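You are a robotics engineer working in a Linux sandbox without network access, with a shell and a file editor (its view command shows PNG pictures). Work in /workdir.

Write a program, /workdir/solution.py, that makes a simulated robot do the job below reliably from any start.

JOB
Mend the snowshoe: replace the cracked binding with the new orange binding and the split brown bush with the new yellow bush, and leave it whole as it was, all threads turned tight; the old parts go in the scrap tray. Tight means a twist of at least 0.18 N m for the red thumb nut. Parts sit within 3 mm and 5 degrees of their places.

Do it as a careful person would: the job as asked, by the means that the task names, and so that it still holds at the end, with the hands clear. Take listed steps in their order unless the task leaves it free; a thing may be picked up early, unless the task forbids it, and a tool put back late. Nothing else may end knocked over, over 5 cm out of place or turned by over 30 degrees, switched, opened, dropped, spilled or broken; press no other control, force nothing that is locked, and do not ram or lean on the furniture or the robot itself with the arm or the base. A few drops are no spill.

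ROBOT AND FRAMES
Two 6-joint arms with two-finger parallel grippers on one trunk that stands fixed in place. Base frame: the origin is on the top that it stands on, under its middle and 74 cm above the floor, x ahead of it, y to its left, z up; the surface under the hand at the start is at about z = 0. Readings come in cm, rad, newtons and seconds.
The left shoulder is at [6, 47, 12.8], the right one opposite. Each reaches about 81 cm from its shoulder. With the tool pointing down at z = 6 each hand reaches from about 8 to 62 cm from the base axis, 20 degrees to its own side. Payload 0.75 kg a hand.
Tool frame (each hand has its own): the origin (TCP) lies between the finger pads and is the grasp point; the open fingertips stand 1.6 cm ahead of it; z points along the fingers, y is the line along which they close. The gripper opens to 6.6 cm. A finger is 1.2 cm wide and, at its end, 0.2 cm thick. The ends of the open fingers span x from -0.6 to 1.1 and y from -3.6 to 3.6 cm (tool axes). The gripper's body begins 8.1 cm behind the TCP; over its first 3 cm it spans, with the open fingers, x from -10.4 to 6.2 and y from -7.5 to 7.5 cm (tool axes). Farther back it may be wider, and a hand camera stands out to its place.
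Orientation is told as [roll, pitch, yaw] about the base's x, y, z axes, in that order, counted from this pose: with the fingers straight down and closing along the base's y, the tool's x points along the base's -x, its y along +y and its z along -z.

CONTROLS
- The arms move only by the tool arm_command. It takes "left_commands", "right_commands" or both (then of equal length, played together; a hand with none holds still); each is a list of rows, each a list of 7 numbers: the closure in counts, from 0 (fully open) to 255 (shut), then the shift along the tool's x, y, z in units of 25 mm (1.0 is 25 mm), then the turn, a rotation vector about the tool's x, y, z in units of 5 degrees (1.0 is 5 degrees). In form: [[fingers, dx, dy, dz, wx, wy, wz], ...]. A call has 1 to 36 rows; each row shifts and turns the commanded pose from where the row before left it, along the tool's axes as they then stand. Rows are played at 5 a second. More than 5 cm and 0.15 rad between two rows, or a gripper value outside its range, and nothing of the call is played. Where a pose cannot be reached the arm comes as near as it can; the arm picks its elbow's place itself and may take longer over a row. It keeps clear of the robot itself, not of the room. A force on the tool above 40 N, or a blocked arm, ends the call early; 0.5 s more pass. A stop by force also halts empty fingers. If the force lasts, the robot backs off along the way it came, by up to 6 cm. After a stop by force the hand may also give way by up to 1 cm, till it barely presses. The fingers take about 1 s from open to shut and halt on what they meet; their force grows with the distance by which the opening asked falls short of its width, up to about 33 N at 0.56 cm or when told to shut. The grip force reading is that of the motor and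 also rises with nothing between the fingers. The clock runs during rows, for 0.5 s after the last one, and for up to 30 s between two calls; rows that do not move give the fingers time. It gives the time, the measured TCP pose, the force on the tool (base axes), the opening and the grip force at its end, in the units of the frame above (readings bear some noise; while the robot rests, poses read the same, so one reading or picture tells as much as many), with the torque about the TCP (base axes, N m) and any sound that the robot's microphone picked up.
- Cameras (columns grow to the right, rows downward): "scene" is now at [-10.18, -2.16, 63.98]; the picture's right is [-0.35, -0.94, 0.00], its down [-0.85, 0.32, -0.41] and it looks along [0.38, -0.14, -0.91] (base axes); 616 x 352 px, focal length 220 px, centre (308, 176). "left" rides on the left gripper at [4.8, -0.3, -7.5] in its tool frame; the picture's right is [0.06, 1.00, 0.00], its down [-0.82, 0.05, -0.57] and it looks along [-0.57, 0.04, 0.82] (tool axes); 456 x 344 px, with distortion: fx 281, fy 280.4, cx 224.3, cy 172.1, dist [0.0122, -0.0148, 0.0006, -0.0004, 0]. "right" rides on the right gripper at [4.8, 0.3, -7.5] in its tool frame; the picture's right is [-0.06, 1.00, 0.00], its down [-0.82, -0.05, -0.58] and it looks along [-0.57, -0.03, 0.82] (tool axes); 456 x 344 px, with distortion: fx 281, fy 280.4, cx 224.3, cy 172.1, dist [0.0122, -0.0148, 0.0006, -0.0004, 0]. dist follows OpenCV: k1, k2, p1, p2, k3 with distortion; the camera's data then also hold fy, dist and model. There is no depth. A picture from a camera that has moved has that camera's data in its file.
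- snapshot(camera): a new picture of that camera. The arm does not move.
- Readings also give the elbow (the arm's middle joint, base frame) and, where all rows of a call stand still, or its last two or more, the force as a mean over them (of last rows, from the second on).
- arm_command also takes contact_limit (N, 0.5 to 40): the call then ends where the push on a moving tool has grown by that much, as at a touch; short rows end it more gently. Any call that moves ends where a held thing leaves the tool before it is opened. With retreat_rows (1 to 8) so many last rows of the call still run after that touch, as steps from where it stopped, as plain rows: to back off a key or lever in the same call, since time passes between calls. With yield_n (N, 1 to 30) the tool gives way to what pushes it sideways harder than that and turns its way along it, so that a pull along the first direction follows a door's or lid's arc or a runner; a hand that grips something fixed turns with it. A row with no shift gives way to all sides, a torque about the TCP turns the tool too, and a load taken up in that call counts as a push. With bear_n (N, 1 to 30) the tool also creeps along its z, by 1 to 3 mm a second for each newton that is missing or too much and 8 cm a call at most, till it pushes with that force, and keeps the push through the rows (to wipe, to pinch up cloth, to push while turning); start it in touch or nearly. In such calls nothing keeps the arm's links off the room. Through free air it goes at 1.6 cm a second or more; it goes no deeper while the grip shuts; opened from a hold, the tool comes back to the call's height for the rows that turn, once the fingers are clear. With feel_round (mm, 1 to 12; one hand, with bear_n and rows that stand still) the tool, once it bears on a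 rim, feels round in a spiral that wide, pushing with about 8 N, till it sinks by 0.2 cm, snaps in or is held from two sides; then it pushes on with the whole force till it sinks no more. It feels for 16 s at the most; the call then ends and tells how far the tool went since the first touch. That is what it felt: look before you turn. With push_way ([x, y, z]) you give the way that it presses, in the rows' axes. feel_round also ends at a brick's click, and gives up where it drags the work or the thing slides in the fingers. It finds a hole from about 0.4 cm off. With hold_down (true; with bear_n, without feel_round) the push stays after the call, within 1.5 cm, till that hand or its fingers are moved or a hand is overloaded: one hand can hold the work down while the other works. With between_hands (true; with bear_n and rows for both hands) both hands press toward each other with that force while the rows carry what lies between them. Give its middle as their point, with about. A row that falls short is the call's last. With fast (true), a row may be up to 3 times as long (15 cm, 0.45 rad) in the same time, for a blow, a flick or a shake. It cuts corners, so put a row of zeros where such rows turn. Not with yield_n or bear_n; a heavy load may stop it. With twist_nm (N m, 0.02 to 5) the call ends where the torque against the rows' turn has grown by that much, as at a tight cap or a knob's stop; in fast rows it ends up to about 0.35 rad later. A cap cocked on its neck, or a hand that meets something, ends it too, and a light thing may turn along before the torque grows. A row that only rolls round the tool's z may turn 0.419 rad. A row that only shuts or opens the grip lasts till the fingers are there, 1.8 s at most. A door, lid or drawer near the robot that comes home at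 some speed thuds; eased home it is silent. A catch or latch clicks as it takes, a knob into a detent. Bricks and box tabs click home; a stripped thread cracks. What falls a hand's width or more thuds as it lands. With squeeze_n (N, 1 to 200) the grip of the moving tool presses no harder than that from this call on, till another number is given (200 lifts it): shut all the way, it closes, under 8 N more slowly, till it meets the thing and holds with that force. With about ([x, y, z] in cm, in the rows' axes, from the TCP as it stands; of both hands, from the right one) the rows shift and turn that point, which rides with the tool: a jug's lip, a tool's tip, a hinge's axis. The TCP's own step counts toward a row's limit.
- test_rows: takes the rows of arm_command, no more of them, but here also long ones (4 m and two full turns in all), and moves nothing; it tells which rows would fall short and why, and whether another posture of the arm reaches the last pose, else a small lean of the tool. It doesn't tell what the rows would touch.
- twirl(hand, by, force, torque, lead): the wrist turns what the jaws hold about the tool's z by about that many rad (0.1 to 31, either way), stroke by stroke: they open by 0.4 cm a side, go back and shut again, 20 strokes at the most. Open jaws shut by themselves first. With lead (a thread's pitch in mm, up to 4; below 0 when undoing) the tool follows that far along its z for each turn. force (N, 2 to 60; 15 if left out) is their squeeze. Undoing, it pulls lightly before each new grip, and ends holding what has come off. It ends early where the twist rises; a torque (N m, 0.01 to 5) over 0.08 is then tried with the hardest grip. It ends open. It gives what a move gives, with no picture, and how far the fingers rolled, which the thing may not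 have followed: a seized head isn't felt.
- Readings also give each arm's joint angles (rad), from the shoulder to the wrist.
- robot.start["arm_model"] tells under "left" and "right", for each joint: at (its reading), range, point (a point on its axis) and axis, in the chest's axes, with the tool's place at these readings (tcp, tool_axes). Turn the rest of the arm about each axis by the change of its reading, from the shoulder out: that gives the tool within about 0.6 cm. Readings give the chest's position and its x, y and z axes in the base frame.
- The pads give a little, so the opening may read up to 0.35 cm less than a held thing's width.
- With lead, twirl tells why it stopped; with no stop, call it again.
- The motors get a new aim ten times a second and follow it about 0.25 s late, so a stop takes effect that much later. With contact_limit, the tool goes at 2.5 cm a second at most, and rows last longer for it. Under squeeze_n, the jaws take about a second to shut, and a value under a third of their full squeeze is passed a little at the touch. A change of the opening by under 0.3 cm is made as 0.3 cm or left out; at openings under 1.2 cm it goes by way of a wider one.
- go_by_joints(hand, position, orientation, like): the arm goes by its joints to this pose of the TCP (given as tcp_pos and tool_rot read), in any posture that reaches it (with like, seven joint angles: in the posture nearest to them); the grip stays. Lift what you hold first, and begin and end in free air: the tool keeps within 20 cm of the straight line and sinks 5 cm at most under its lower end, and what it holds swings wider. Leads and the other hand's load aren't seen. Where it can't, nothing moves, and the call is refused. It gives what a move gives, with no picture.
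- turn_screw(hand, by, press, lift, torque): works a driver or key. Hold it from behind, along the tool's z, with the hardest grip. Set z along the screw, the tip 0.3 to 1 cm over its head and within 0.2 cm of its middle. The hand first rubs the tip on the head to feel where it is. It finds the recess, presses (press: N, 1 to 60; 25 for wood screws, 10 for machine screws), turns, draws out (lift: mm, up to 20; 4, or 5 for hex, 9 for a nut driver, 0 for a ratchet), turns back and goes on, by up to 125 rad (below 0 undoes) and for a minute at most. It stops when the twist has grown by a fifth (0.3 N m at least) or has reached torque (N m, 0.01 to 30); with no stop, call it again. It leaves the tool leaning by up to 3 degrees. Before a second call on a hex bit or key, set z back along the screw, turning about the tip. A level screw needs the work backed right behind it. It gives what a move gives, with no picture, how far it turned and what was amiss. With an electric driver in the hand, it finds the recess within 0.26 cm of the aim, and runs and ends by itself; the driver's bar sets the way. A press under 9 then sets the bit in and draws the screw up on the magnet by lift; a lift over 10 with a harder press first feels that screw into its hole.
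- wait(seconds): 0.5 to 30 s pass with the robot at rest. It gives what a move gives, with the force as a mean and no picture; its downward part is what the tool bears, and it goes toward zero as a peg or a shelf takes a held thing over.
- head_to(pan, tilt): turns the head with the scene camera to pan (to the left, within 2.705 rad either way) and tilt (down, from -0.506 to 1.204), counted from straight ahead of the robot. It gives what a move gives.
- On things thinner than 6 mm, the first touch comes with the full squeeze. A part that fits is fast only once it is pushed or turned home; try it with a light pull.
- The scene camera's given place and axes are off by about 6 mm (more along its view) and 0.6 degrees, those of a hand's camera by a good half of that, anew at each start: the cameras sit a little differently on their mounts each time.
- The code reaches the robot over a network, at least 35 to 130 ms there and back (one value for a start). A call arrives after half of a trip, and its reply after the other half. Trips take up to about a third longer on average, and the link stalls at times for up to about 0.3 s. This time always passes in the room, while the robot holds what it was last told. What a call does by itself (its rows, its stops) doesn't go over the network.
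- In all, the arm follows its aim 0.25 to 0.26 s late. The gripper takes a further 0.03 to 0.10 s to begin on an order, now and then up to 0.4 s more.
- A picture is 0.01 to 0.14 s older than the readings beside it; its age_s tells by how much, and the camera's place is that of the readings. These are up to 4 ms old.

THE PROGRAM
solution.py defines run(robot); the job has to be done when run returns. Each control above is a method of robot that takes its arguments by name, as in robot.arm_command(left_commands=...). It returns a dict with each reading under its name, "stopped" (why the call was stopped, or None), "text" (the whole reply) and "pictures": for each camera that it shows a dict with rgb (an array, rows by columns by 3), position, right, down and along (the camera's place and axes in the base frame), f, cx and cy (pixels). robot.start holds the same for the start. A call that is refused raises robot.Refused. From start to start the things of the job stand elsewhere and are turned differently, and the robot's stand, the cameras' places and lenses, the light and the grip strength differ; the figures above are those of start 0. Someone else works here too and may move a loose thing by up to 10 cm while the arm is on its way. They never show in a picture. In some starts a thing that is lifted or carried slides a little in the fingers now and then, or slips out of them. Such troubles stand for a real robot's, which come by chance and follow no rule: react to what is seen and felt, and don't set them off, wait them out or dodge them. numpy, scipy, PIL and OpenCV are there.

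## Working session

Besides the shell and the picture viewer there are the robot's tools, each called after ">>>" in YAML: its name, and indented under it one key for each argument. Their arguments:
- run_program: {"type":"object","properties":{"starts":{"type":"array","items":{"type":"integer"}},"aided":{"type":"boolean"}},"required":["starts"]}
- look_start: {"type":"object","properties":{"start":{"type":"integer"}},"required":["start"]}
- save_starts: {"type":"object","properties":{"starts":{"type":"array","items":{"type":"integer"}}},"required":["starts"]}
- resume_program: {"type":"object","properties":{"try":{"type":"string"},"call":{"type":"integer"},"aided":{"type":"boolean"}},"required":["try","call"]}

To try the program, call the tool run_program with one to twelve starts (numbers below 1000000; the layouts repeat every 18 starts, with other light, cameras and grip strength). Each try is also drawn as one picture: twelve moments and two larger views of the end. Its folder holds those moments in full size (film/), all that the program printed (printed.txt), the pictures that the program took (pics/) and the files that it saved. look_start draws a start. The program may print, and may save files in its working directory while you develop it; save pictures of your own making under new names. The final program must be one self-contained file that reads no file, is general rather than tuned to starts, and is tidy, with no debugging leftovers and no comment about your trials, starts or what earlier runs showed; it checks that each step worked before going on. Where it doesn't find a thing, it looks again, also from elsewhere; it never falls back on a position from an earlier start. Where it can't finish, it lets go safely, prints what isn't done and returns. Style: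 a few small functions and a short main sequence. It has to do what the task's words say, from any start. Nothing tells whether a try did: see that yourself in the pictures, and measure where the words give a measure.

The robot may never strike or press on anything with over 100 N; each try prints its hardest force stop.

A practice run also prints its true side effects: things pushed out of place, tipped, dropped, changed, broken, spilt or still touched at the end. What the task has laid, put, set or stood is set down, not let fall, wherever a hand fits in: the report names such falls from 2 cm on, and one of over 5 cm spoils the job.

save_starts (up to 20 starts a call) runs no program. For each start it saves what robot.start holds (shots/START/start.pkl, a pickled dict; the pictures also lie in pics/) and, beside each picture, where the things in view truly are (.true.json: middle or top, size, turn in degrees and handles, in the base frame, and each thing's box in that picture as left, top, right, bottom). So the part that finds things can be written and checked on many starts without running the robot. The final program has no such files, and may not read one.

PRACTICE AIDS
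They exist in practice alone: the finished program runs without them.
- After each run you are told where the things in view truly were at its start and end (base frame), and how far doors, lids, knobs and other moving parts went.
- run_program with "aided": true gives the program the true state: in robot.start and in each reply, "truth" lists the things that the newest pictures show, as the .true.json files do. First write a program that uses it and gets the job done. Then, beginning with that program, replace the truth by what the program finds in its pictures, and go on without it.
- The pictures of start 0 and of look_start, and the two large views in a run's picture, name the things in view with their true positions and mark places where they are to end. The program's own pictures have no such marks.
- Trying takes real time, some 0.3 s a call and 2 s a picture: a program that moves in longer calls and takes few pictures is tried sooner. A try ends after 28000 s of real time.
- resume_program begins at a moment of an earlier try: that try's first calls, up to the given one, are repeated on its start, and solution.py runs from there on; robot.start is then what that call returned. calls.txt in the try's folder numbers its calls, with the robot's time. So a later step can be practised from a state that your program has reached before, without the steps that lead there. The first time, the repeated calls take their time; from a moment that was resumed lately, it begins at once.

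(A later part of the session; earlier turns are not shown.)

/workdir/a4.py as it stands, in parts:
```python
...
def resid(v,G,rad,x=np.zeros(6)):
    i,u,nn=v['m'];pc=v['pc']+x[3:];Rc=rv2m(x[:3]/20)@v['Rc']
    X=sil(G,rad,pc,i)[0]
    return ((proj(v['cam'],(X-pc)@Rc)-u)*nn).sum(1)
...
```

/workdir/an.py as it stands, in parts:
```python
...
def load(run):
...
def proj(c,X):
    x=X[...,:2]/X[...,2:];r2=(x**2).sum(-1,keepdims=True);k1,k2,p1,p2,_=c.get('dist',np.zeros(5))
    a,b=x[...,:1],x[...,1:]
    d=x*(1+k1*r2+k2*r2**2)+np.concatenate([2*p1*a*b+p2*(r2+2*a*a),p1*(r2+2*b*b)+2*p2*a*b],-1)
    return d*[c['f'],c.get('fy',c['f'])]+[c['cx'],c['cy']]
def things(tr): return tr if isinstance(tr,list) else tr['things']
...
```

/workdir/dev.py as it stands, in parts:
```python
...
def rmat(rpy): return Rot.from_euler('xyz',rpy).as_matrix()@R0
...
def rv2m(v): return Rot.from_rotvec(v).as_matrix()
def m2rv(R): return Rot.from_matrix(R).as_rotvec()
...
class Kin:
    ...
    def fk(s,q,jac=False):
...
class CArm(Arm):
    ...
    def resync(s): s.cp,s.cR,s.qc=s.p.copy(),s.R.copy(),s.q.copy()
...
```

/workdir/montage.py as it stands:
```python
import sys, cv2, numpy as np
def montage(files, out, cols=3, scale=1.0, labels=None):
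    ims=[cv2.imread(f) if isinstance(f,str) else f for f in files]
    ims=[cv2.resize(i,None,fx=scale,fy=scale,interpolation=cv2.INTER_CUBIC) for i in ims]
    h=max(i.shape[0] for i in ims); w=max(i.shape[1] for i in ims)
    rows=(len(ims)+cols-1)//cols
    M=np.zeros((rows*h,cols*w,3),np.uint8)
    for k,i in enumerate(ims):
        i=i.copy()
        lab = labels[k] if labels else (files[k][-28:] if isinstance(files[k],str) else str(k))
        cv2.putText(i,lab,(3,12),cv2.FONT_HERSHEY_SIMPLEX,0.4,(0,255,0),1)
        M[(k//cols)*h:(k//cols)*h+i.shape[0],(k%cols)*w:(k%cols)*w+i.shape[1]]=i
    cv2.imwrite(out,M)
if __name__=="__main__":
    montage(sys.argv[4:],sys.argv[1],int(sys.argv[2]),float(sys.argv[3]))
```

View /workdir/v/a.png

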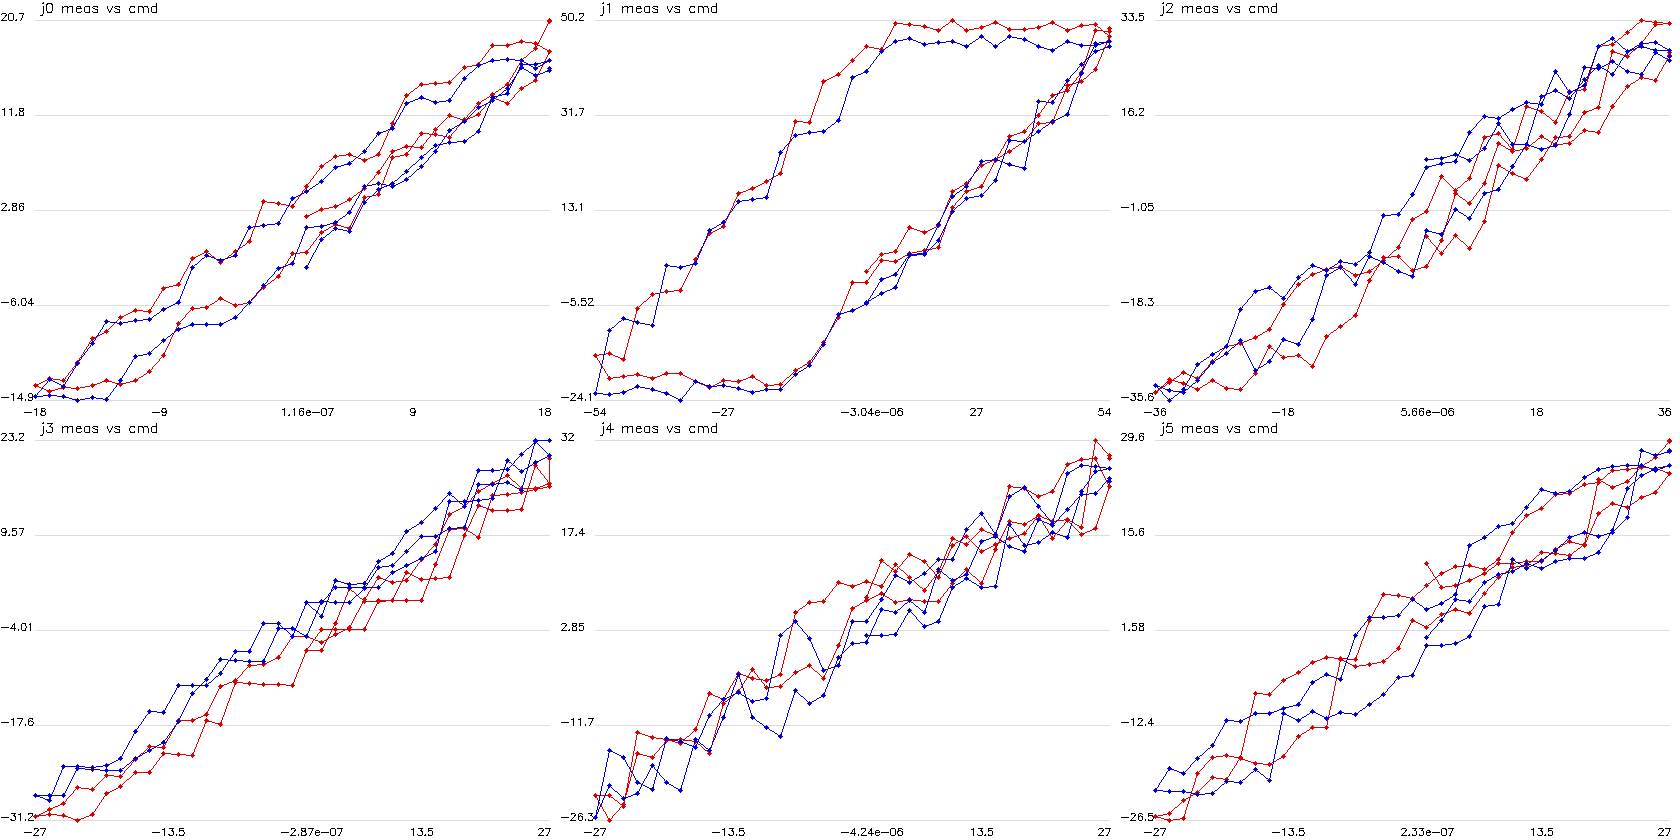

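```bash
cd /workdir && cat > f3.py <<'P'
from an import *
def ser(log,h,x):
    st=log[0][2];k=Kin(st,h);p=np.array(st[h+'_tcp_pos']);R=rmat(st[h+'_tool_rot'])
    p=p+x[:3]*20;R=rv2m(x[3:6])@R;S=[];q=None
    for n,a,r in log[1:]:
        if n!='arm_command' or h+'_commands' not in a:continue
        for row in a[h+'_commands']:
            if any(row[1:]):pp,Rp=p,R
            p=p+R@np.array(row[1:4])*2.5;R=R@rv2m(np.radians(np.array(row[4:])*5))
        pm=np.array(r[h+'_tcp_pos']);Rm=rmat(r[h+'_tool_rot']);q1=np.array(r[h+'_joint angles'])[J]
        if r['stopped'] or 'now the measured' in r['text']:break
        Jm=k.fk(q1,True)[2]
        e=np.linalg.solve(Jm,np.r_[p-pm,m2rv(R@Rm.T)]);d=np.linalg.solve(Jm,np.r_[p-pp,m2rv(R@Rp.T)])
        S.append((e,np.sign(d),Jm[2],np.abs(q1-(q if q is not None else q1))>.02));q=q1
    return [np.array(v) for v in zip(*S)]
for run in ['005_start4','005_start22','005_start7']:
  log=pickle.load(open(f'runs/{run}/log.pkl','rb'))
  for h in('left','right'):
    def res(x,show=False):
        e,s,jz,ok=ser(log,h,x);out=[]
        for j in range(6):
            A=np.c_[s[:,j]*(jz[:,j]/40 if j in(1,2) else 1),jz[:,j]/40*(j in(1,2))][ok[:,j]];y=e[ok[:,j],j]
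            c=np.linalg.lstsq(A,y,rcond=None)[0];out.append((y-A@c)*1000)
            if show:print(f'  j{j} n={len(y)} half={c[0]*1000:.1f} sag={c[1]*1000:.1f} mad={np.median(np.abs(out[-1])):.1f}',end='')
        return np.concatenate(out)
    print(run,h,log[0][2][h+'_tool_rot']);res(np.zeros(6),True);print()
    s=least_squares(res,np.zeros(6),loss='soft_l1',f_scale=3,diff_step=None,x_scale=1e-3,max_nfev=6);res(s.x,True);print('\n   dp mm',s.x[:3]*200,'rot',s.x[3:]*1000)
P
python3 f3.py
```

```text
005_start4 left [0.012, 0.009, 0.0]
  j0 n=34 half=1.9 sag=0.0 mad=2.6  j1 n=39 half=-16.4 sag=5.3 mad=3.2  j2 n=34 half=-11.4 sag=4.2 mad=4.1  j3 n=36 half=2.8 sag=0.0 mad=5.5  j4 n=35 half=3.9 sag=0.0 mad=2.3  j5 n=37 half=4.1 sag=0.0 mad=3.0
  j0 n=34 half=2.5 sag=0.0 mad=1.4  j1 n=39 half=-17.0 sag=13.9 mad=3.4  j2 n=34 half=-13.1 sag=3.1 mad=3.8  j3 n=36 half=3.7 sag=0.0 mad=2.1  j4 n=35 half=3.8 sag=0.0 mad=2.6  j5 n=37 half=4.5 sag=0.0 mad=2.0
   dp mm [-0.91  1.    4.88] rot [-7.11 -9.13  0.06]
005_start4 right [-0.005, 0.01, 0.0]
  j0 n=32 half=1.7 sag=0.0 mad=4.0  j1 n=38 half=-18.7 sag=9.8 mad=3.5  j2 n=36 half=-12.1 sag=0.4 mad=4.3  j3 n=34 half=1.7 sag=0.0 mad=9.9  j4 n=33 half=3.9 sag=0.0 mad=3.4  j5 n=35 half=3.7 sag=0.0 mad=4.8
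  j0 n=32 half=2.1 sag=0.0 mad=1.1  j1 n=38 half=-18.9 sag=10.5 mad=3.1  j2 n=36 half=-12.5 sag=5.7 mad=4.3  j3 n=34 half=2.5 sag=0.0 mad=2.3  j4 n=33 half=4.3 sag=0.0 mad=2.8  j5 n=35 half=3.0 sag=0.0 mad=2.6
   dp mm [-0.18  0.42  3.01] rot [-1.62 -9.84 -0.71]
005_start22 left [0.013, 0.007, 0.0]
  j0 n=34 half=1.2 sag=0.0 mad=1.9  j1 n=39 half=-16.5 sag=4.4 mad=2.3  j2 n=35 half=-11.1 sag=6.9 mad=3.9  j3 n=36 half=2.7 sag=0.0 mad=3.7  j4 n=35 half=3.3 sag=0.0 mad=4.6  j5 n=37 half=3.5 sag=0.0 mad=2.0
  j0 n=34 half=2.1 sag=0.0 mad=1.4  j1 n=39 half=-17.0 sag=16.0 mad=2.1  j2 n=35 half=-10.9 sag=-0.8 mad=4.2  j3 n=36 half=3.0 sag=0.0 mad=1.9  j4 n=35 half=2.9 sag=0.0 mad=3.1  j5 n=37 half=3.8 sag=0.0 mad=2.0
   dp mm [-0.93  1.32  4.96] rot [-9.59 -7.69 -0.73]
005_start22 right [-0.005, 0.009, 0.002]
  j0 n=32 half=2.3 sag=0.0 mad=2.2  j1 n=38 half=-17.0 sag=11.4 mad=2.7  j2 n=33 half=-7.8 sag=-2.3 mad=3.4  j3 n=33 half=2.7 sag=0.0 mad=5.5  j4 n=33 half=2.1 sag=0.0 mad=4.2  j5 n=35 half=3.4 sag=0.0 mad=3.0
  j0 n=32 half=3.1 sag=0.0 mad=1.7  j1 n=38 half=-17.9 sag=18.2 mad=2.2  j2 n=33 half=-10.2 sag=7.4 mad=3.3  j3 n=33 half=3.4 sag=0.0 mad=1.6  j4 n=33 half=3.0 sag=0.0 mad=2.8  j5 n=35 half=3.4 sag=0.0 mad=2.4
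   dp mm [-0.99 -0.21  4.58] rot [ 8.99 -9.54 -0.04]
005_start7 left [0.009, 0.007, 0.0]
  j0 n=34 half=1.2 sag=0.0 mad=2.4  j1 n=37 half=-15.6 sag=9.1 mad=2.3  j2 n=39 half=-6.9 sag=-2.1 mad=4.4  j3 n=37 half=0.6 sag=0.0 mad=6.4  j4 n=36 half=3.5 sag=0.0 mad=3.1  j5 n=37 half=2.8 sag=0.0 mad=2.0
  j0 n=34 half=1.7 sag=0.0 mad=1.0  j1 n=37 half=-16.5 sag=16.5 mad=1.9  j2 n=39 half=-8.5 sag=1.7 mad=3.7  j3 n=37 half=2.2 sag=0.0 mad=1.8  j4 n=36 half=3.8 sag=0.0 mad=3.1  j5 n=37 half=3.3 sag=0.0 mad=1.6
   dp mm [ 0.05  0.19  4.66] rot [ -5.95 -11.8   -3.04]
005_start7 right [-0.01, 0.007, 0.0]
  j0 n=32 half=1.0 sag=0.0 mad=1.6  j1 n=39 half=-15.6 sag=7.0 mad=2.7  j2 n=34 half=-6.5 sag=-1.2 mad=3.3  j3 n=33 half=0.9 sag=0.0 mad=3.4  j4 n=33 half=3.6 sag=0.0 mad=2.7  j5 n=35 half=2.2 sag=0.0 mad=2.9
  j0 n=32 half=1.5 sag=0.0 mad=1.1  j1 n=39 half=-16.2 sag=14.4 mad=2.6  j2 n=34 half=-7.8 sag=3.7 mad=2.9  j3 n=33 half=1.4 sag=0.0 mad=1.4  j4 n=33 half=4.3 sag=0.0 mad=3.3  j5 n=35 half=2.2 sag=0.0 mad=2.4
   dp mm [ 0.39 -0.67  5.24] rot [ 8.33 -8.18  0.34]
```

```bash
cd /workdir
python3 a5.py 2>&1 | head -40
```

```text
005_start4  cost 191 shoe [ 0.  0.  8.  0.  0.  0.] mad [ 0.36  0.6   0.29  0.71  0.6   0.59]
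       [[34, 9, -21, -75, 4, -30], [-2, 3, -30, -5, -1, -17], [0, 0, 0, 0, 0, 0], [0, 0, 0, 0, 0, 0]]
       [[-14, -6, 4, 13, 19, 8], [-1, 0, -8, -5, 28, 27], [0, 0, 0, 0, 0, 0], [0, 0, 0, 0, 0, 0]]
005_start4 s cost 166 shoe [ 0.9 -6.1  7.8  0.   0.   0. ] mad [ 0.42  0.28  0.3   0.33  0.58  0.52]
       [[36, 7, -19, -77, 2, -28], [-2, 2, -28, -4, -1, -15], [0, 0, 0, 0, 0, 0], [0, 0, 0, 0, 0, 0]]
       [[-13, -7, 5, 11, 18, 8], [-3, 0, -8, -4, 27, 27], [0, 0, 0, 0, 0, 0], [0, 0, 0, 0, 0, 0]]
005_start4 sg cost 128 shoe [ 1.2 -6.3  7.4  0.   0.   0. ] mad [ 0.37  0.38  0.3   0.43  0.55  0.4 ]
       [[36, 12, -30, -78, 4, -28], [-1, 1, -28, -3, 0, -11], [0, 5, -13, -15, 5, -1], [0, 0, 0, 0, 0, 0]]
       [[-13, -6, 2, 11, 19, 8], [-3, 0, -8, -4, 27, 30], [0, 1, -3, -2, -4, 2], [0, 0, 0, 0, 0, 0]]
005_start4 sgb cost 125 shoe [ 1.1 -6.4  7.4  0.   0.   0. ] mad [ 0.37  0.38  0.32  0.42  0.55  0.41]
       [[36, 11, -29, -78, 3, -28], [-2, 1, -28, -3, 0, -11], [0, 5, -12, -15, 4, -1], [0, 0, 0, 0, 0, 0]]
       [[-13, -6, 2, 11, 19, 8], [-3, 0, -8, -4, 27, 30], [0, 1, -2, 1, -5, 2], [0, 0, 0, 0, 0, 0]]
005_start22  cost 194 shoe [ 0.   0.   8.4  0.   0.   0. ] mad [ 0.31  0.6   0.42  0.51  0.62  0.52]
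       [[35, 8, -21, -77, 5, -29], [-2, 4, -29, -10, -18, 6], [0, 0, 0, 0, 0, 0], [0, 0, 0, 0, 0, 0]]
       [[-14, -7, 3, 13, 18, 8], [-1, -10, -8, -13, 3, 6], [0, 0, 0, 0, 0, 0], [0, 0, 0, 0, 0, 0]]
005_start22 s cost 180 shoe [ 1.1 -4.6  8.1  0.   0.   0. ] mad [ 0.34  0.47  0.42  0.49  0.62  0.72]
       [[37, 6, -19, -79, 3, -27], [-1, 3, -27, -9, -17, 8], [0, 0, 0, 0, 0, 0], [0, 0, 0, 0, 0, 0]]
       [[-13, -7, 4, 12, 18, 8], [-2, -11, -8, -13, 2, 6], [0, 0, 0, 0, 0, 0], [0, 0, 0, 0, 0, 0]]
005_start22 sg cost 143 shoe [ 1.6 -5.   7.2  0.   0.   0. ] mad [ 0.36  0.53  0.41  0.52  0.59  0.56]
       [[37, 13, -27, -79, 5, -27], [-1, 1, -27, -8, -16, 12], [0, 7, -9, -16, 6, -1], [0, 0, 0, 0, 0, 0]]
       [[-13, -5, -1, 11, 19, 8], [-3, -10, -8, -13, 2, 7], [0, 2, -5, 0, -2, 1], [0, 0, 0, 0, 0, 0]]
005_start22 sgb cost 138 shoe [ 1.6 -5.3  7.2  0.   0.   0. ] mad [ 0.32  0.54  0.39  0.47  0.53  0.56]
       [[37, 13, -26, -80, 4, -27], [-1, 1, -27, -8, -16, 11], [0, 6, -8, -18, 5, -1], [0, 0, 0, 0, 0, 0]]
       [[-13, -4, -2, 11, 19, 8], [-3, -10, -8, -13, 2, 8], [0, 2, -6, 2, -1, 2], [0, 0, 0, 0, 0, 0]]
005_start7  cost 399 shoe [ 0.   0.  -4.9  0.   0.   0. ] mad [ 0.7   0.85  0.45  0.74  1.46  1.18]
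       [[-7, -9, 11, 59, -28, 44], [6, -2, 44, 27, 2, -42], [0, 0, 0, 0, 0, 0], [0, 0, 0, 0, 0, 0]]
       [[-4, -9, 11, 42, -34, -36], [-7, -1, 36, 42, -3, -35], [0, 0, 0, 0, 0, 0], [0, 0, 0, 0, 0, 0]]
005_start7 s cost 361 shoe [ 8.1  6.5 -6.6  0.   0.   0. ] mad [ 0.76  1.21  0.41  1.2   1.31  1.5 ]
       [[-11, -14, 16, 64, -31, 42], [4, -2, 42, 27, 0, -34], [0, 0, 0, 0, 0, 0], [0, 0, 0, 0, 0, 0]]
       [[-3, -2, 3, 42, -28, -36], [-7, 1, 36, 39, -2, -44], [0, 0, 0, 0, 0, 0], [0, 0, 0, 0, 0, 0]]
005_start7 sg cost 231 shoe [ 5.8  2.9 -4.9  0.   0.   0. ] mad [ 0.63  1.2   0.44  1.02  1.25  1.14]
       [[-10, -34, 37, 63, -30, 42], [6, 0, 42, 25, -1, -25], [0, -12, 25, -27, -4, 0], [0, 0, 0, 0, 0, 0]]
       [[-4, -32, 39, 42, -33, -36], [-5, 3, 36, 38, -2, -34], [0, -17, 36, -20, -29, 0], [0, 0, 0, 0, 0, 0]]
005_start7 sgb cost 217 shoe [ 6.1  2.  -4.6  0.   0.   0. ] mad [ 0.61  1.16  0.46  0.94  1.21  1.09]
       [[-9, -39, 39, 61, -29, 42], [5, 0, 42, 24, -2, -18], [0, -14, 28, -25, -17, 0], [1, -1, -1, 0, 0, 0]]
       [[-4, -31, 38, 41, -33, -36], [-5, 3, 36, 38, -2, -34], [0, -16, 35, -20, -29, 0], [0, 1, 0, 0, 1, 0]]
```

```bash
cd /workdir && cat > a6.py <<'P'
from an import *
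import a4,sys
from a4 import resid
V,G,rad=pickle.load(open('views2.pkl','rb'))
runs=['005_start7','005_start4'];KK={};C0={}
for r in runs:
    st,K,_=load(r);KK[r]=K;C0[r]=np.array([t['centre'] for t in things(st['truth']) if t['name']=='red thumb nut']).mean(0)*[1,1,0]
def full(v,x):
    r=resid(v,G,rad,x);pc=v['pc']+x[3:];Rc=rv2m(x[:3]/20)@v['Rc']
    return np.concatenate([r]+[3*(proj(v['cam'],(X-pc)@Rc)-u) for X,u in v['holes']])
V=[v for v in V if v['run'] in runs]
for v in V:
    r=full(v,np.zeros(6));w=1/(1+(r/.5)**2);Jx=np.array([(full(v,1e-4*e)-r)/1e-4 for e in np.eye(6)]).T
    H=Jx.T*w@Jx/1.0+np.eye(6)*1e-3;v['x0']=-np.linalg.solve(H+np.eye(6),Jx.T*w@r)
    v['cov']=np.linalg.inv(H);v['W']=np.linalg.cholesky(np.linalg.inv(v['cov']+np.eye(6)*.02**2)).T
    k=KK[v['run']][v['h']];_,_,Jm=k.fk(v['q'],True);v['Jz']=Jm[2]/40
def fkv(k,Q,T=None,W=None):
    n=len(Q);R=np.tile(np.eye(3),(n,1,1));t=np.zeros((n,3))
    for i in range(6):
        ax=k.ax[i] if W is None else rv2m(W[i])@k.ax[i]
        Ri=Rot.from_rotvec(ax*(Q[:,i:i+1]-k.at[i])).as_matrix();pt=k.pt[i]+(0 if T is None else T[i])
        t=t+np.einsum('nij,nj->ni',R,pt-Ri@pt);R=R@Ri
    return R@k.tcp+t,R@k.R
for run in runs:
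 for h in('right','left'):
  vs=[v for v in V if v['run']==run and v['h']==h];k=KK[run][h]
  A=lambda n:np.array([v[n] for v in vs]);Q=A('q');Jz=A('Jz');S=np.sign(A('dq'));Rtc=A('Rtc');ptc=A('ptc');Rm=A('Rc');pm=A('pc');x0=A('x0');W=A('W')
  for mode in ['','t','g','k','l','a','b','gk','gl','ga','tgk','gkl']:
    def res(x,raw=False):
        o=lambda c:float(c in mode)
        q=Q+x[:6]+o('g')*x[12:18]*Jz+o('b')*x[18:24]*S+o('k')*x[24:30]*(Q-Q.mean(0))
        p,R=fkv(k,q,o('l')*20*x[36:54].reshape(6,3),o('a')*x[54:72].reshape(6,3));p=p+R@x[9:12]*20;R=R@rv2m(x[6:9])
        Rc=R@Rtc;pc=p+np.einsum('nij,nj->ni',R,ptc)
        Rs=rv2m(x[30:33]*[o('t'),o('t'),1]);ps=C0[run]+x[33:36]*20*[1,1,o('t')]
        Rc=Rs.T@Rc;pc=(pc-ps)@Rs
        d=np.c_[20*Rot.from_matrix(Rc@Rm.transpose(0,2,1)).as_rotvec(),pc-pm]-x0
        return d if raw else np.r_[np.einsum('nij,nj->ni',W,d).ravel(),x*10]
    s=least_squares(res,np.zeros(72),loss='soft_l1');x=s.x;X=np.round(x*1000).astype(int)
    print(run,h,len(vs),mode.ljust(4),'cost %.0f'%s.cost,'mad',np.median(np.abs(res(x,True)),0)*10,X[:6],X[6:12],*[f'{c}{X[sl].tolist()}' for c,sl in(('g',slice(12,18)),('k',slice(24,30)),('b',slice(18,24)),('t',slice(30,36))) if c in mode])
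P
time python3 a6.py
```

```text
005_start7 right 44      cost 94 mad [ 0.41  1.43  0.61  1.24  0.75  1.31] [ -8   4 -12  58 -24  37] [  6   2  37  21  -2 -35]
005_start7 right 44 t    cost 82 mad [ 0.44  1.26  0.62  1.14  0.66  1.13] [ -8   1  -6  58 -30  37] [  6   0  37  22  -3 -27] t[5, -3, 8, 19, 30, -8]
005_start7 right 44 g    cost 91 mad [ 0.39  1.42  0.61  1.24  0.79  1.36] [ -8   5 -16  57 -26  37] [  6   1  37  21  -3 -39] g[0, 1, -8, 3, 22, -1]
005_start7 right 44 k    cost 86 mad [ 0.42  1.41  0.57  1.24  0.79  1.28] [ -8  -9   2  57 -25  37] [  5   1  37  20  -3 -27] k[8, -1, -5, -3, -2, 0]
005_start7 right 44 l    cost 68 mad [ 0.43  1.19  0.61  1.06  0.73  1.09] [ -8 -14  19  57 -35  36] [  5   1  36  15   3 -43]
005_start7 right 44 a    cost 70 mad [ 0.44  1.44  0.6   1.18  0.79  1.32] [ -7   1 -11  55 -15  38] [ -2   1  38  21   0 -30]
005_start7 right 44 b    cost 90 mad [ 0.44  1.36  0.56  1.22  0.77  1.36] [ -8   2 -10  57 -24  37] [  6   2  37  21  -3 -35] b[0, 0, 0, 0, 0, -1]
005_start7 right 44 gk   cost 82 mad [ 0.43  1.25  0.56  1.11  0.7   1.27] [ -8 -31  26  57 -26  37] [  5   1  37  21  -3 -31] g[0, -21, 32, 17, -13, -1] k[7, -15, -5, -9, -5, 0]
005_start7 right 44 gl   cost 66 mad [ 0.42  1.17  0.61  1.11  0.7   0.98] [ -9 -12  11  57 -35  36] [  5   1  35  11   8 -38] g[0, 5, -15, -6, 4, 0]
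005_start7 right 44 ga   cost 68 mad [ 0.35  1.22  0.58  1.1   0.82  1.21] [ -7  -3 -10  56 -23  39] [  4   4  39  23  -2 -34] g[0, -2, -4, 8, 10, -1]
005_start7 right 44 tgk  cost 75 mad [ 0.42  1.09  0.54  1.    0.72  1.04] [ -8  18  -9  57 -33  37] [  5   2  37  19  -4 -10] g[0, -1, -5, -13, -16, -1] k[3, 0, 1, -4, 3, 0] t[-10, 6, 8, 15, 23, -75]
005_start7 right 44 gkl  cost 61 mad [ 0.44  1.13  0.54  1.04  0.73  1.07] [ -8 -21   8  57 -29  36] [  4   1  36  17   0 -31] g[0, -5, -9, 1, 20, 0] k[13, 0, 4, -3, -5, 0]
005_start7 left 44      cost 69 mad [ 0.53  1.26  0.38  1.17  1.01  1.16] [ -5  -1  -3  41 -37 -38] [ -4   4  38  33   1 -32]
005_start7 left 44 t    cost 63 mad [ 0.63  0.89  0.38  0.85  1.25  1.03] [ -4   8  -4  40 -37 -38] [ -4   5  38  33   1 -36] t[9, 1, -10, 18, -23, -21]
005_start7 left 44 g    cost 65 mad [ 0.45  1.19  0.38  0.93  1.24  1.2 ] [ -5 -12   9  41 -37 -38] [ -3   4  38  34   1 -28] g[0, -5, 10, -8, -15, 0]
005_start7 left 44 k    cost 61 mad [ 0.47  1.12  0.3   1.    0.86  0.87] [ -4   3  -7  42 -37 -38] [ -4   4  38  34   1 -38] k[-4, 4, 5, 1, 4, 0]
005_start7 left 44 l    cost 57 mad [ 0.45  1.11  0.36  0.99  1.14  0.94] [ -3 -11   6  41 -37 -38] [ -3   4  38  27   2 -30]
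005_start7 left 44 a    cost 52 mad [ 0.48  0.6   0.34  0.7   1.19  0.69] [ -8   5  -7  48 -26 -38] [  4   0  38  29  -2 -36]
005_start7 left 44 b    cost 65 mad [ 0.55  1.23  0.38  1.    1.18  0.97] [ -4  -2  -2  41 -38 -38] [ -3   4  38  33   2 -33] b[0, 1, 1, 0, 0, 0]
005_start7 left 44 gk   cost 56 mad [ 0.47  1.11  0.34  0.93  1.09  0.89] [ -4  -7   2  42 -38 -38] [ -3   4  38  34   2 -35] g[0, -6, 7, -68, -30, 0] k[-3, 6, 9, 33, 13, 0]
005_start7 left 44 gl   cost 56 mad [ 0.55  1.09  0.36  0.97  1.13  0.93] [ -3 -11   5  41 -37 -38] [ -3   4  38  24   0 -29] g[0, 3, -6, -5, -5, 0]
005_start7 left 44 ga   cost 49 mad [ 0.37  0.58  0.34  0.61  1.14  0.68] [ -9  -9   8  50 -30 -38] [ -2   1  38  31   0 -29] g[0, -7, 14, -8, -17, 0]
005_start7 left 44 tgk  cost 49 mad [ 0.71  0.57  0.39  0.75  1.37  0.63] [ -4  12  -1  40 -38 -38] [ -3   5  38  33   2 -22] g[0, -3, 5, -76, -44, 0] k[0, 9, 10, 30, 15, 0] t[15, 4, -10, 16, -20, -57]
005_start7 left 44 gkl  cost 52 mad [ 0.48  0.96  0.32  0.8   1.05  0.94] [ -4  -9  13  42 -40 -38] [ -2   4  38  26   2 -37] g[0, 1, 6, -55, -47, 0] k[-7, 2, 7, 25, 15, 0]
005_start4 right 44      cost 110 mad [ 0.46  0.43  0.51  0.48  0.93  0.42] [ 29   6 -17 -74   4 -29] [ -2   1 -29  -2  -1 -17]
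005_start4 right 44 t    cost 79 mad [ 0.41  0.41  0.46  0.4   0.67  0.5 ] [ 31  -9 -18 -79   8 -29] [ -1   0 -29  -1   0 -22] t[9, -13, 4, 10, -10, 45]
005_start4 right 44 g    cost 93 mad [ 0.34  0.6   0.52  0.63  0.79  0.38] [ 29   6 -23 -75   7 -29] [ -2   1 -29  -2  -1 -11] g[0, 1, -6, -19, -3, -1]
005_start4 right 44 k    cost 83 mad [ 0.35  0.57  0.46  0.75  0.53  0.37] [ 29   2 -14 -74   4 -29] [ -3   2 -29  -2  -1 -11] k[-1, -7, -7, -10, -7, -2]
005_start4 right 44 l    cost 84 mad [ 0.43  0.54  0.51  0.61  0.62  0.4 ] [ 28   3 -12 -74   2 -29] [ -2   1 -29   2   0 -15]
005_start4 right 44 a    cost 66 mad [ 0.35  0.37  0.33  0.47  0.61  0.54] [ 29  10 -21 -68  21 -28] [ -1 -17 -28  -9   0 -18]
005_start4 right 44 b    cost 101 mad [ 0.42  0.46  0.5   0.56  0.8   0.45] [ 29   5 -17 -74   5 -29] [ -2   1 -29  -2  -1 -15] b[0, 0, 0, -1, 0, 0]
005_start4 right 44 gk   cost 80 mad [ 0.34  0.58  0.44  0.68  0.59  0.32] [ 29  16 -28 -74   4 -29] [ -3   2 -29  -2  -1 -12] g[0, 13, -19, 2, 20, -1] k[-1, 1, -7, -10, -9, -2]
005_start4 right 44 gl   cost 77 mad [ 0.34  0.53  0.44  0.72  0.61  0.4 ] [ 28   7  -8 -75   0 -29] [ -2   1 -29   3   0 -18] g[0, 5, 3, -18, -10, -1]
005_start4 right 44 ga   cost 60 mad [ 0.31  0.39  0.32  0.42  0.51  0.55] [ 29  22 -27 -71  35 -28] [-11 -28 -28 -13   5 -21] g[0, 6, -1, -5, 0, 0]
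005_start4 right 44 tgk  cost 57 mad [ 0.36  0.31  0.36  0.36  0.52  0.45] [ 31  14 -30 -79   4 -28] [ -1   1 -28  -2   0 -20] g[0, 14, -22, -1, 35, -1] k[0, 1, -7, -4, -10, -2] t[0, -9, 4, 8, -14, 16]
005_start4 right 44 gkl  cost 64 mad [ 0.46  0.5   0.38  0.65  0.51  0.33] [ 30   2 -17 -74   3 -29] [ -2   2 -29   3   0  -8] g[0, 6, -14, 0, 23, -1] k[8, 11, 4, -7, -9, -1]
005_start4 left 44      cost 57 mad [ 0.24  0.63  0.2   0.68  0.37  0.58] [-12  -7   6  13  18   8] [-1  0 -8 -4 28 27]
005_start4 left 44 t    cost 41 mad [ 0.29  0.39  0.18  0.36  0.3   0.46] [-11  -1   5  11  21   8] [-3  1 -8 -5 28 22] t[10, -1, 5, -10, 6, -13]
005_start4 left 44 g    cost 53 mad [ 0.29  0.63  0.19  0.67  0.38  0.59] [-12 -15  11  13  18   8] [-1  0 -8 -5 29 30] g[0, -3, 3, -5, -9, 1]
005_start4 left 44 k    cost 45 mad [ 0.23  0.64  0.19  0.6   0.38  0.57] [-12  -2   4  13  16   8] [-1  0 -8 -3 28 18] k[-7, -2, 0, 1, 2, 0]
005_start4 left 44 l    cost 45 mad [ 0.23  0.67  0.17  0.53  0.34  0.59] [-12  -1  -3  14  21   8] [-2  0 -8 -1 30 26]
005_start4 left 44 a    cost 40 mad [ 0.25  0.41  0.17  0.31  0.33  0.37] [-15  -5   7  15  23   6] [ 4  0 -6 -6 24 23]
005_start4 left 44 b    cost 57 mad [ 0.26  0.62  0.2   0.65  0.36  0.59] [-12  -8   7  13  18   8] [-1  0 -8 -4 28 26] b[0, 0, 0, 0, 0, 0]
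005_start4 left 44 gk   cost 42 mad [ 0.22  0.64  0.21  0.6   0.41  0.52] [-12   3  -6  13  16   8] [-1  0 -8 -3 28 21] g[0, 6, -14, -8, -5, 1] k[-7, 4, 2, 4, 8, 0]
005_start4 left 44 gl   cost 44 mad [ 0.22  0.68  0.17  0.47  0.31  0.57] [-12  -2 -13  14  21   8] [-2  0 -8 -5 26 28] g[0, 1, -15, 0, 14, 0]
005_start4 left 44 ga   cost 38 mad [ 0.25  0.42  0.18  0.31  0.35  0.39] [-15 -11  12  15  22   6] [ 3  1 -6 -5 25 27] g[0, -2, 5, -8, -9, 0]
005_start4 left 44 tgk  cost 36 mad [ 0.26  0.37  0.21  0.27  0.37  0.41] [-11   8  -4  12  17   8] [-2  1 -8 -4 28 23] g[0, 5, -11, -21, -9, 1] k[-5, 4, 3, 8, 8, 0] t[8, -1, 5, -7, 1, -19]
005_start4 left 44 gkl  cost 39 mad [ 0.23  0.6   0.24  0.52  0.31  0.47] [-13   6  -6  14  17   8] [-1  0 -8 -5 25 23] g[0, 9, -14, 2, -21, 0] k[-8, 6, 4, -1, 13, 0]
real	0m16.069s
user	0m30.121s
sys	0m0.216s
```

```bash
cd /workdir && python3 - <<'P'
from an import *
from montage import montage
ims=[];lab=[]
for run in ['005_start4','005_start22','005_start7']:
    st,K,V=load(run)
    for h in('left','right'):
        vs=[v for v in V if v['h']==h]
        s=np.percentile(np.array([v['cam']['rgb'] for v in vs]),80,axis=0)
        s=(255*(s/255)**.6).astype(np.uint8)
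        ims.append(s[70:270,60:400,::-1].copy());lab.append(run+h+str(vs[0]['gap']))
        c=vs[0]['cam'];print(run,h,c['f'],c['fy'],c['cx'],c['cy'],c['dist'])
montage(ims,'v/a.png',2,2.6,lab)
P
```

```text
005_start4 left 281.0 280.4 224.3 172.1 [ 0.01 -0.01  0.   -0.    0.  ]
005_start4 right 281.0 280.4 224.3 172.1 [ 0.01 -0.01  0.   -0.    0.  ]
005_start22 left 281.0 280.4 224.3 172.1 [ 0.01 -0.01  0.   -0.    0.  ]
005_start22 right 281.0 280.4 224.3 172.1 [ 0.01 -0.01  0.   -0.    0.  ]
005_start7 left 281.0 280.4 224.3 172.1 [ 0.01 -0.01  0.   -0.    0.  ]
005_start7 right 281.0 280.4 224.3 172.1 [ 0.01 -0.01  0.   -0.    0.  ]
```

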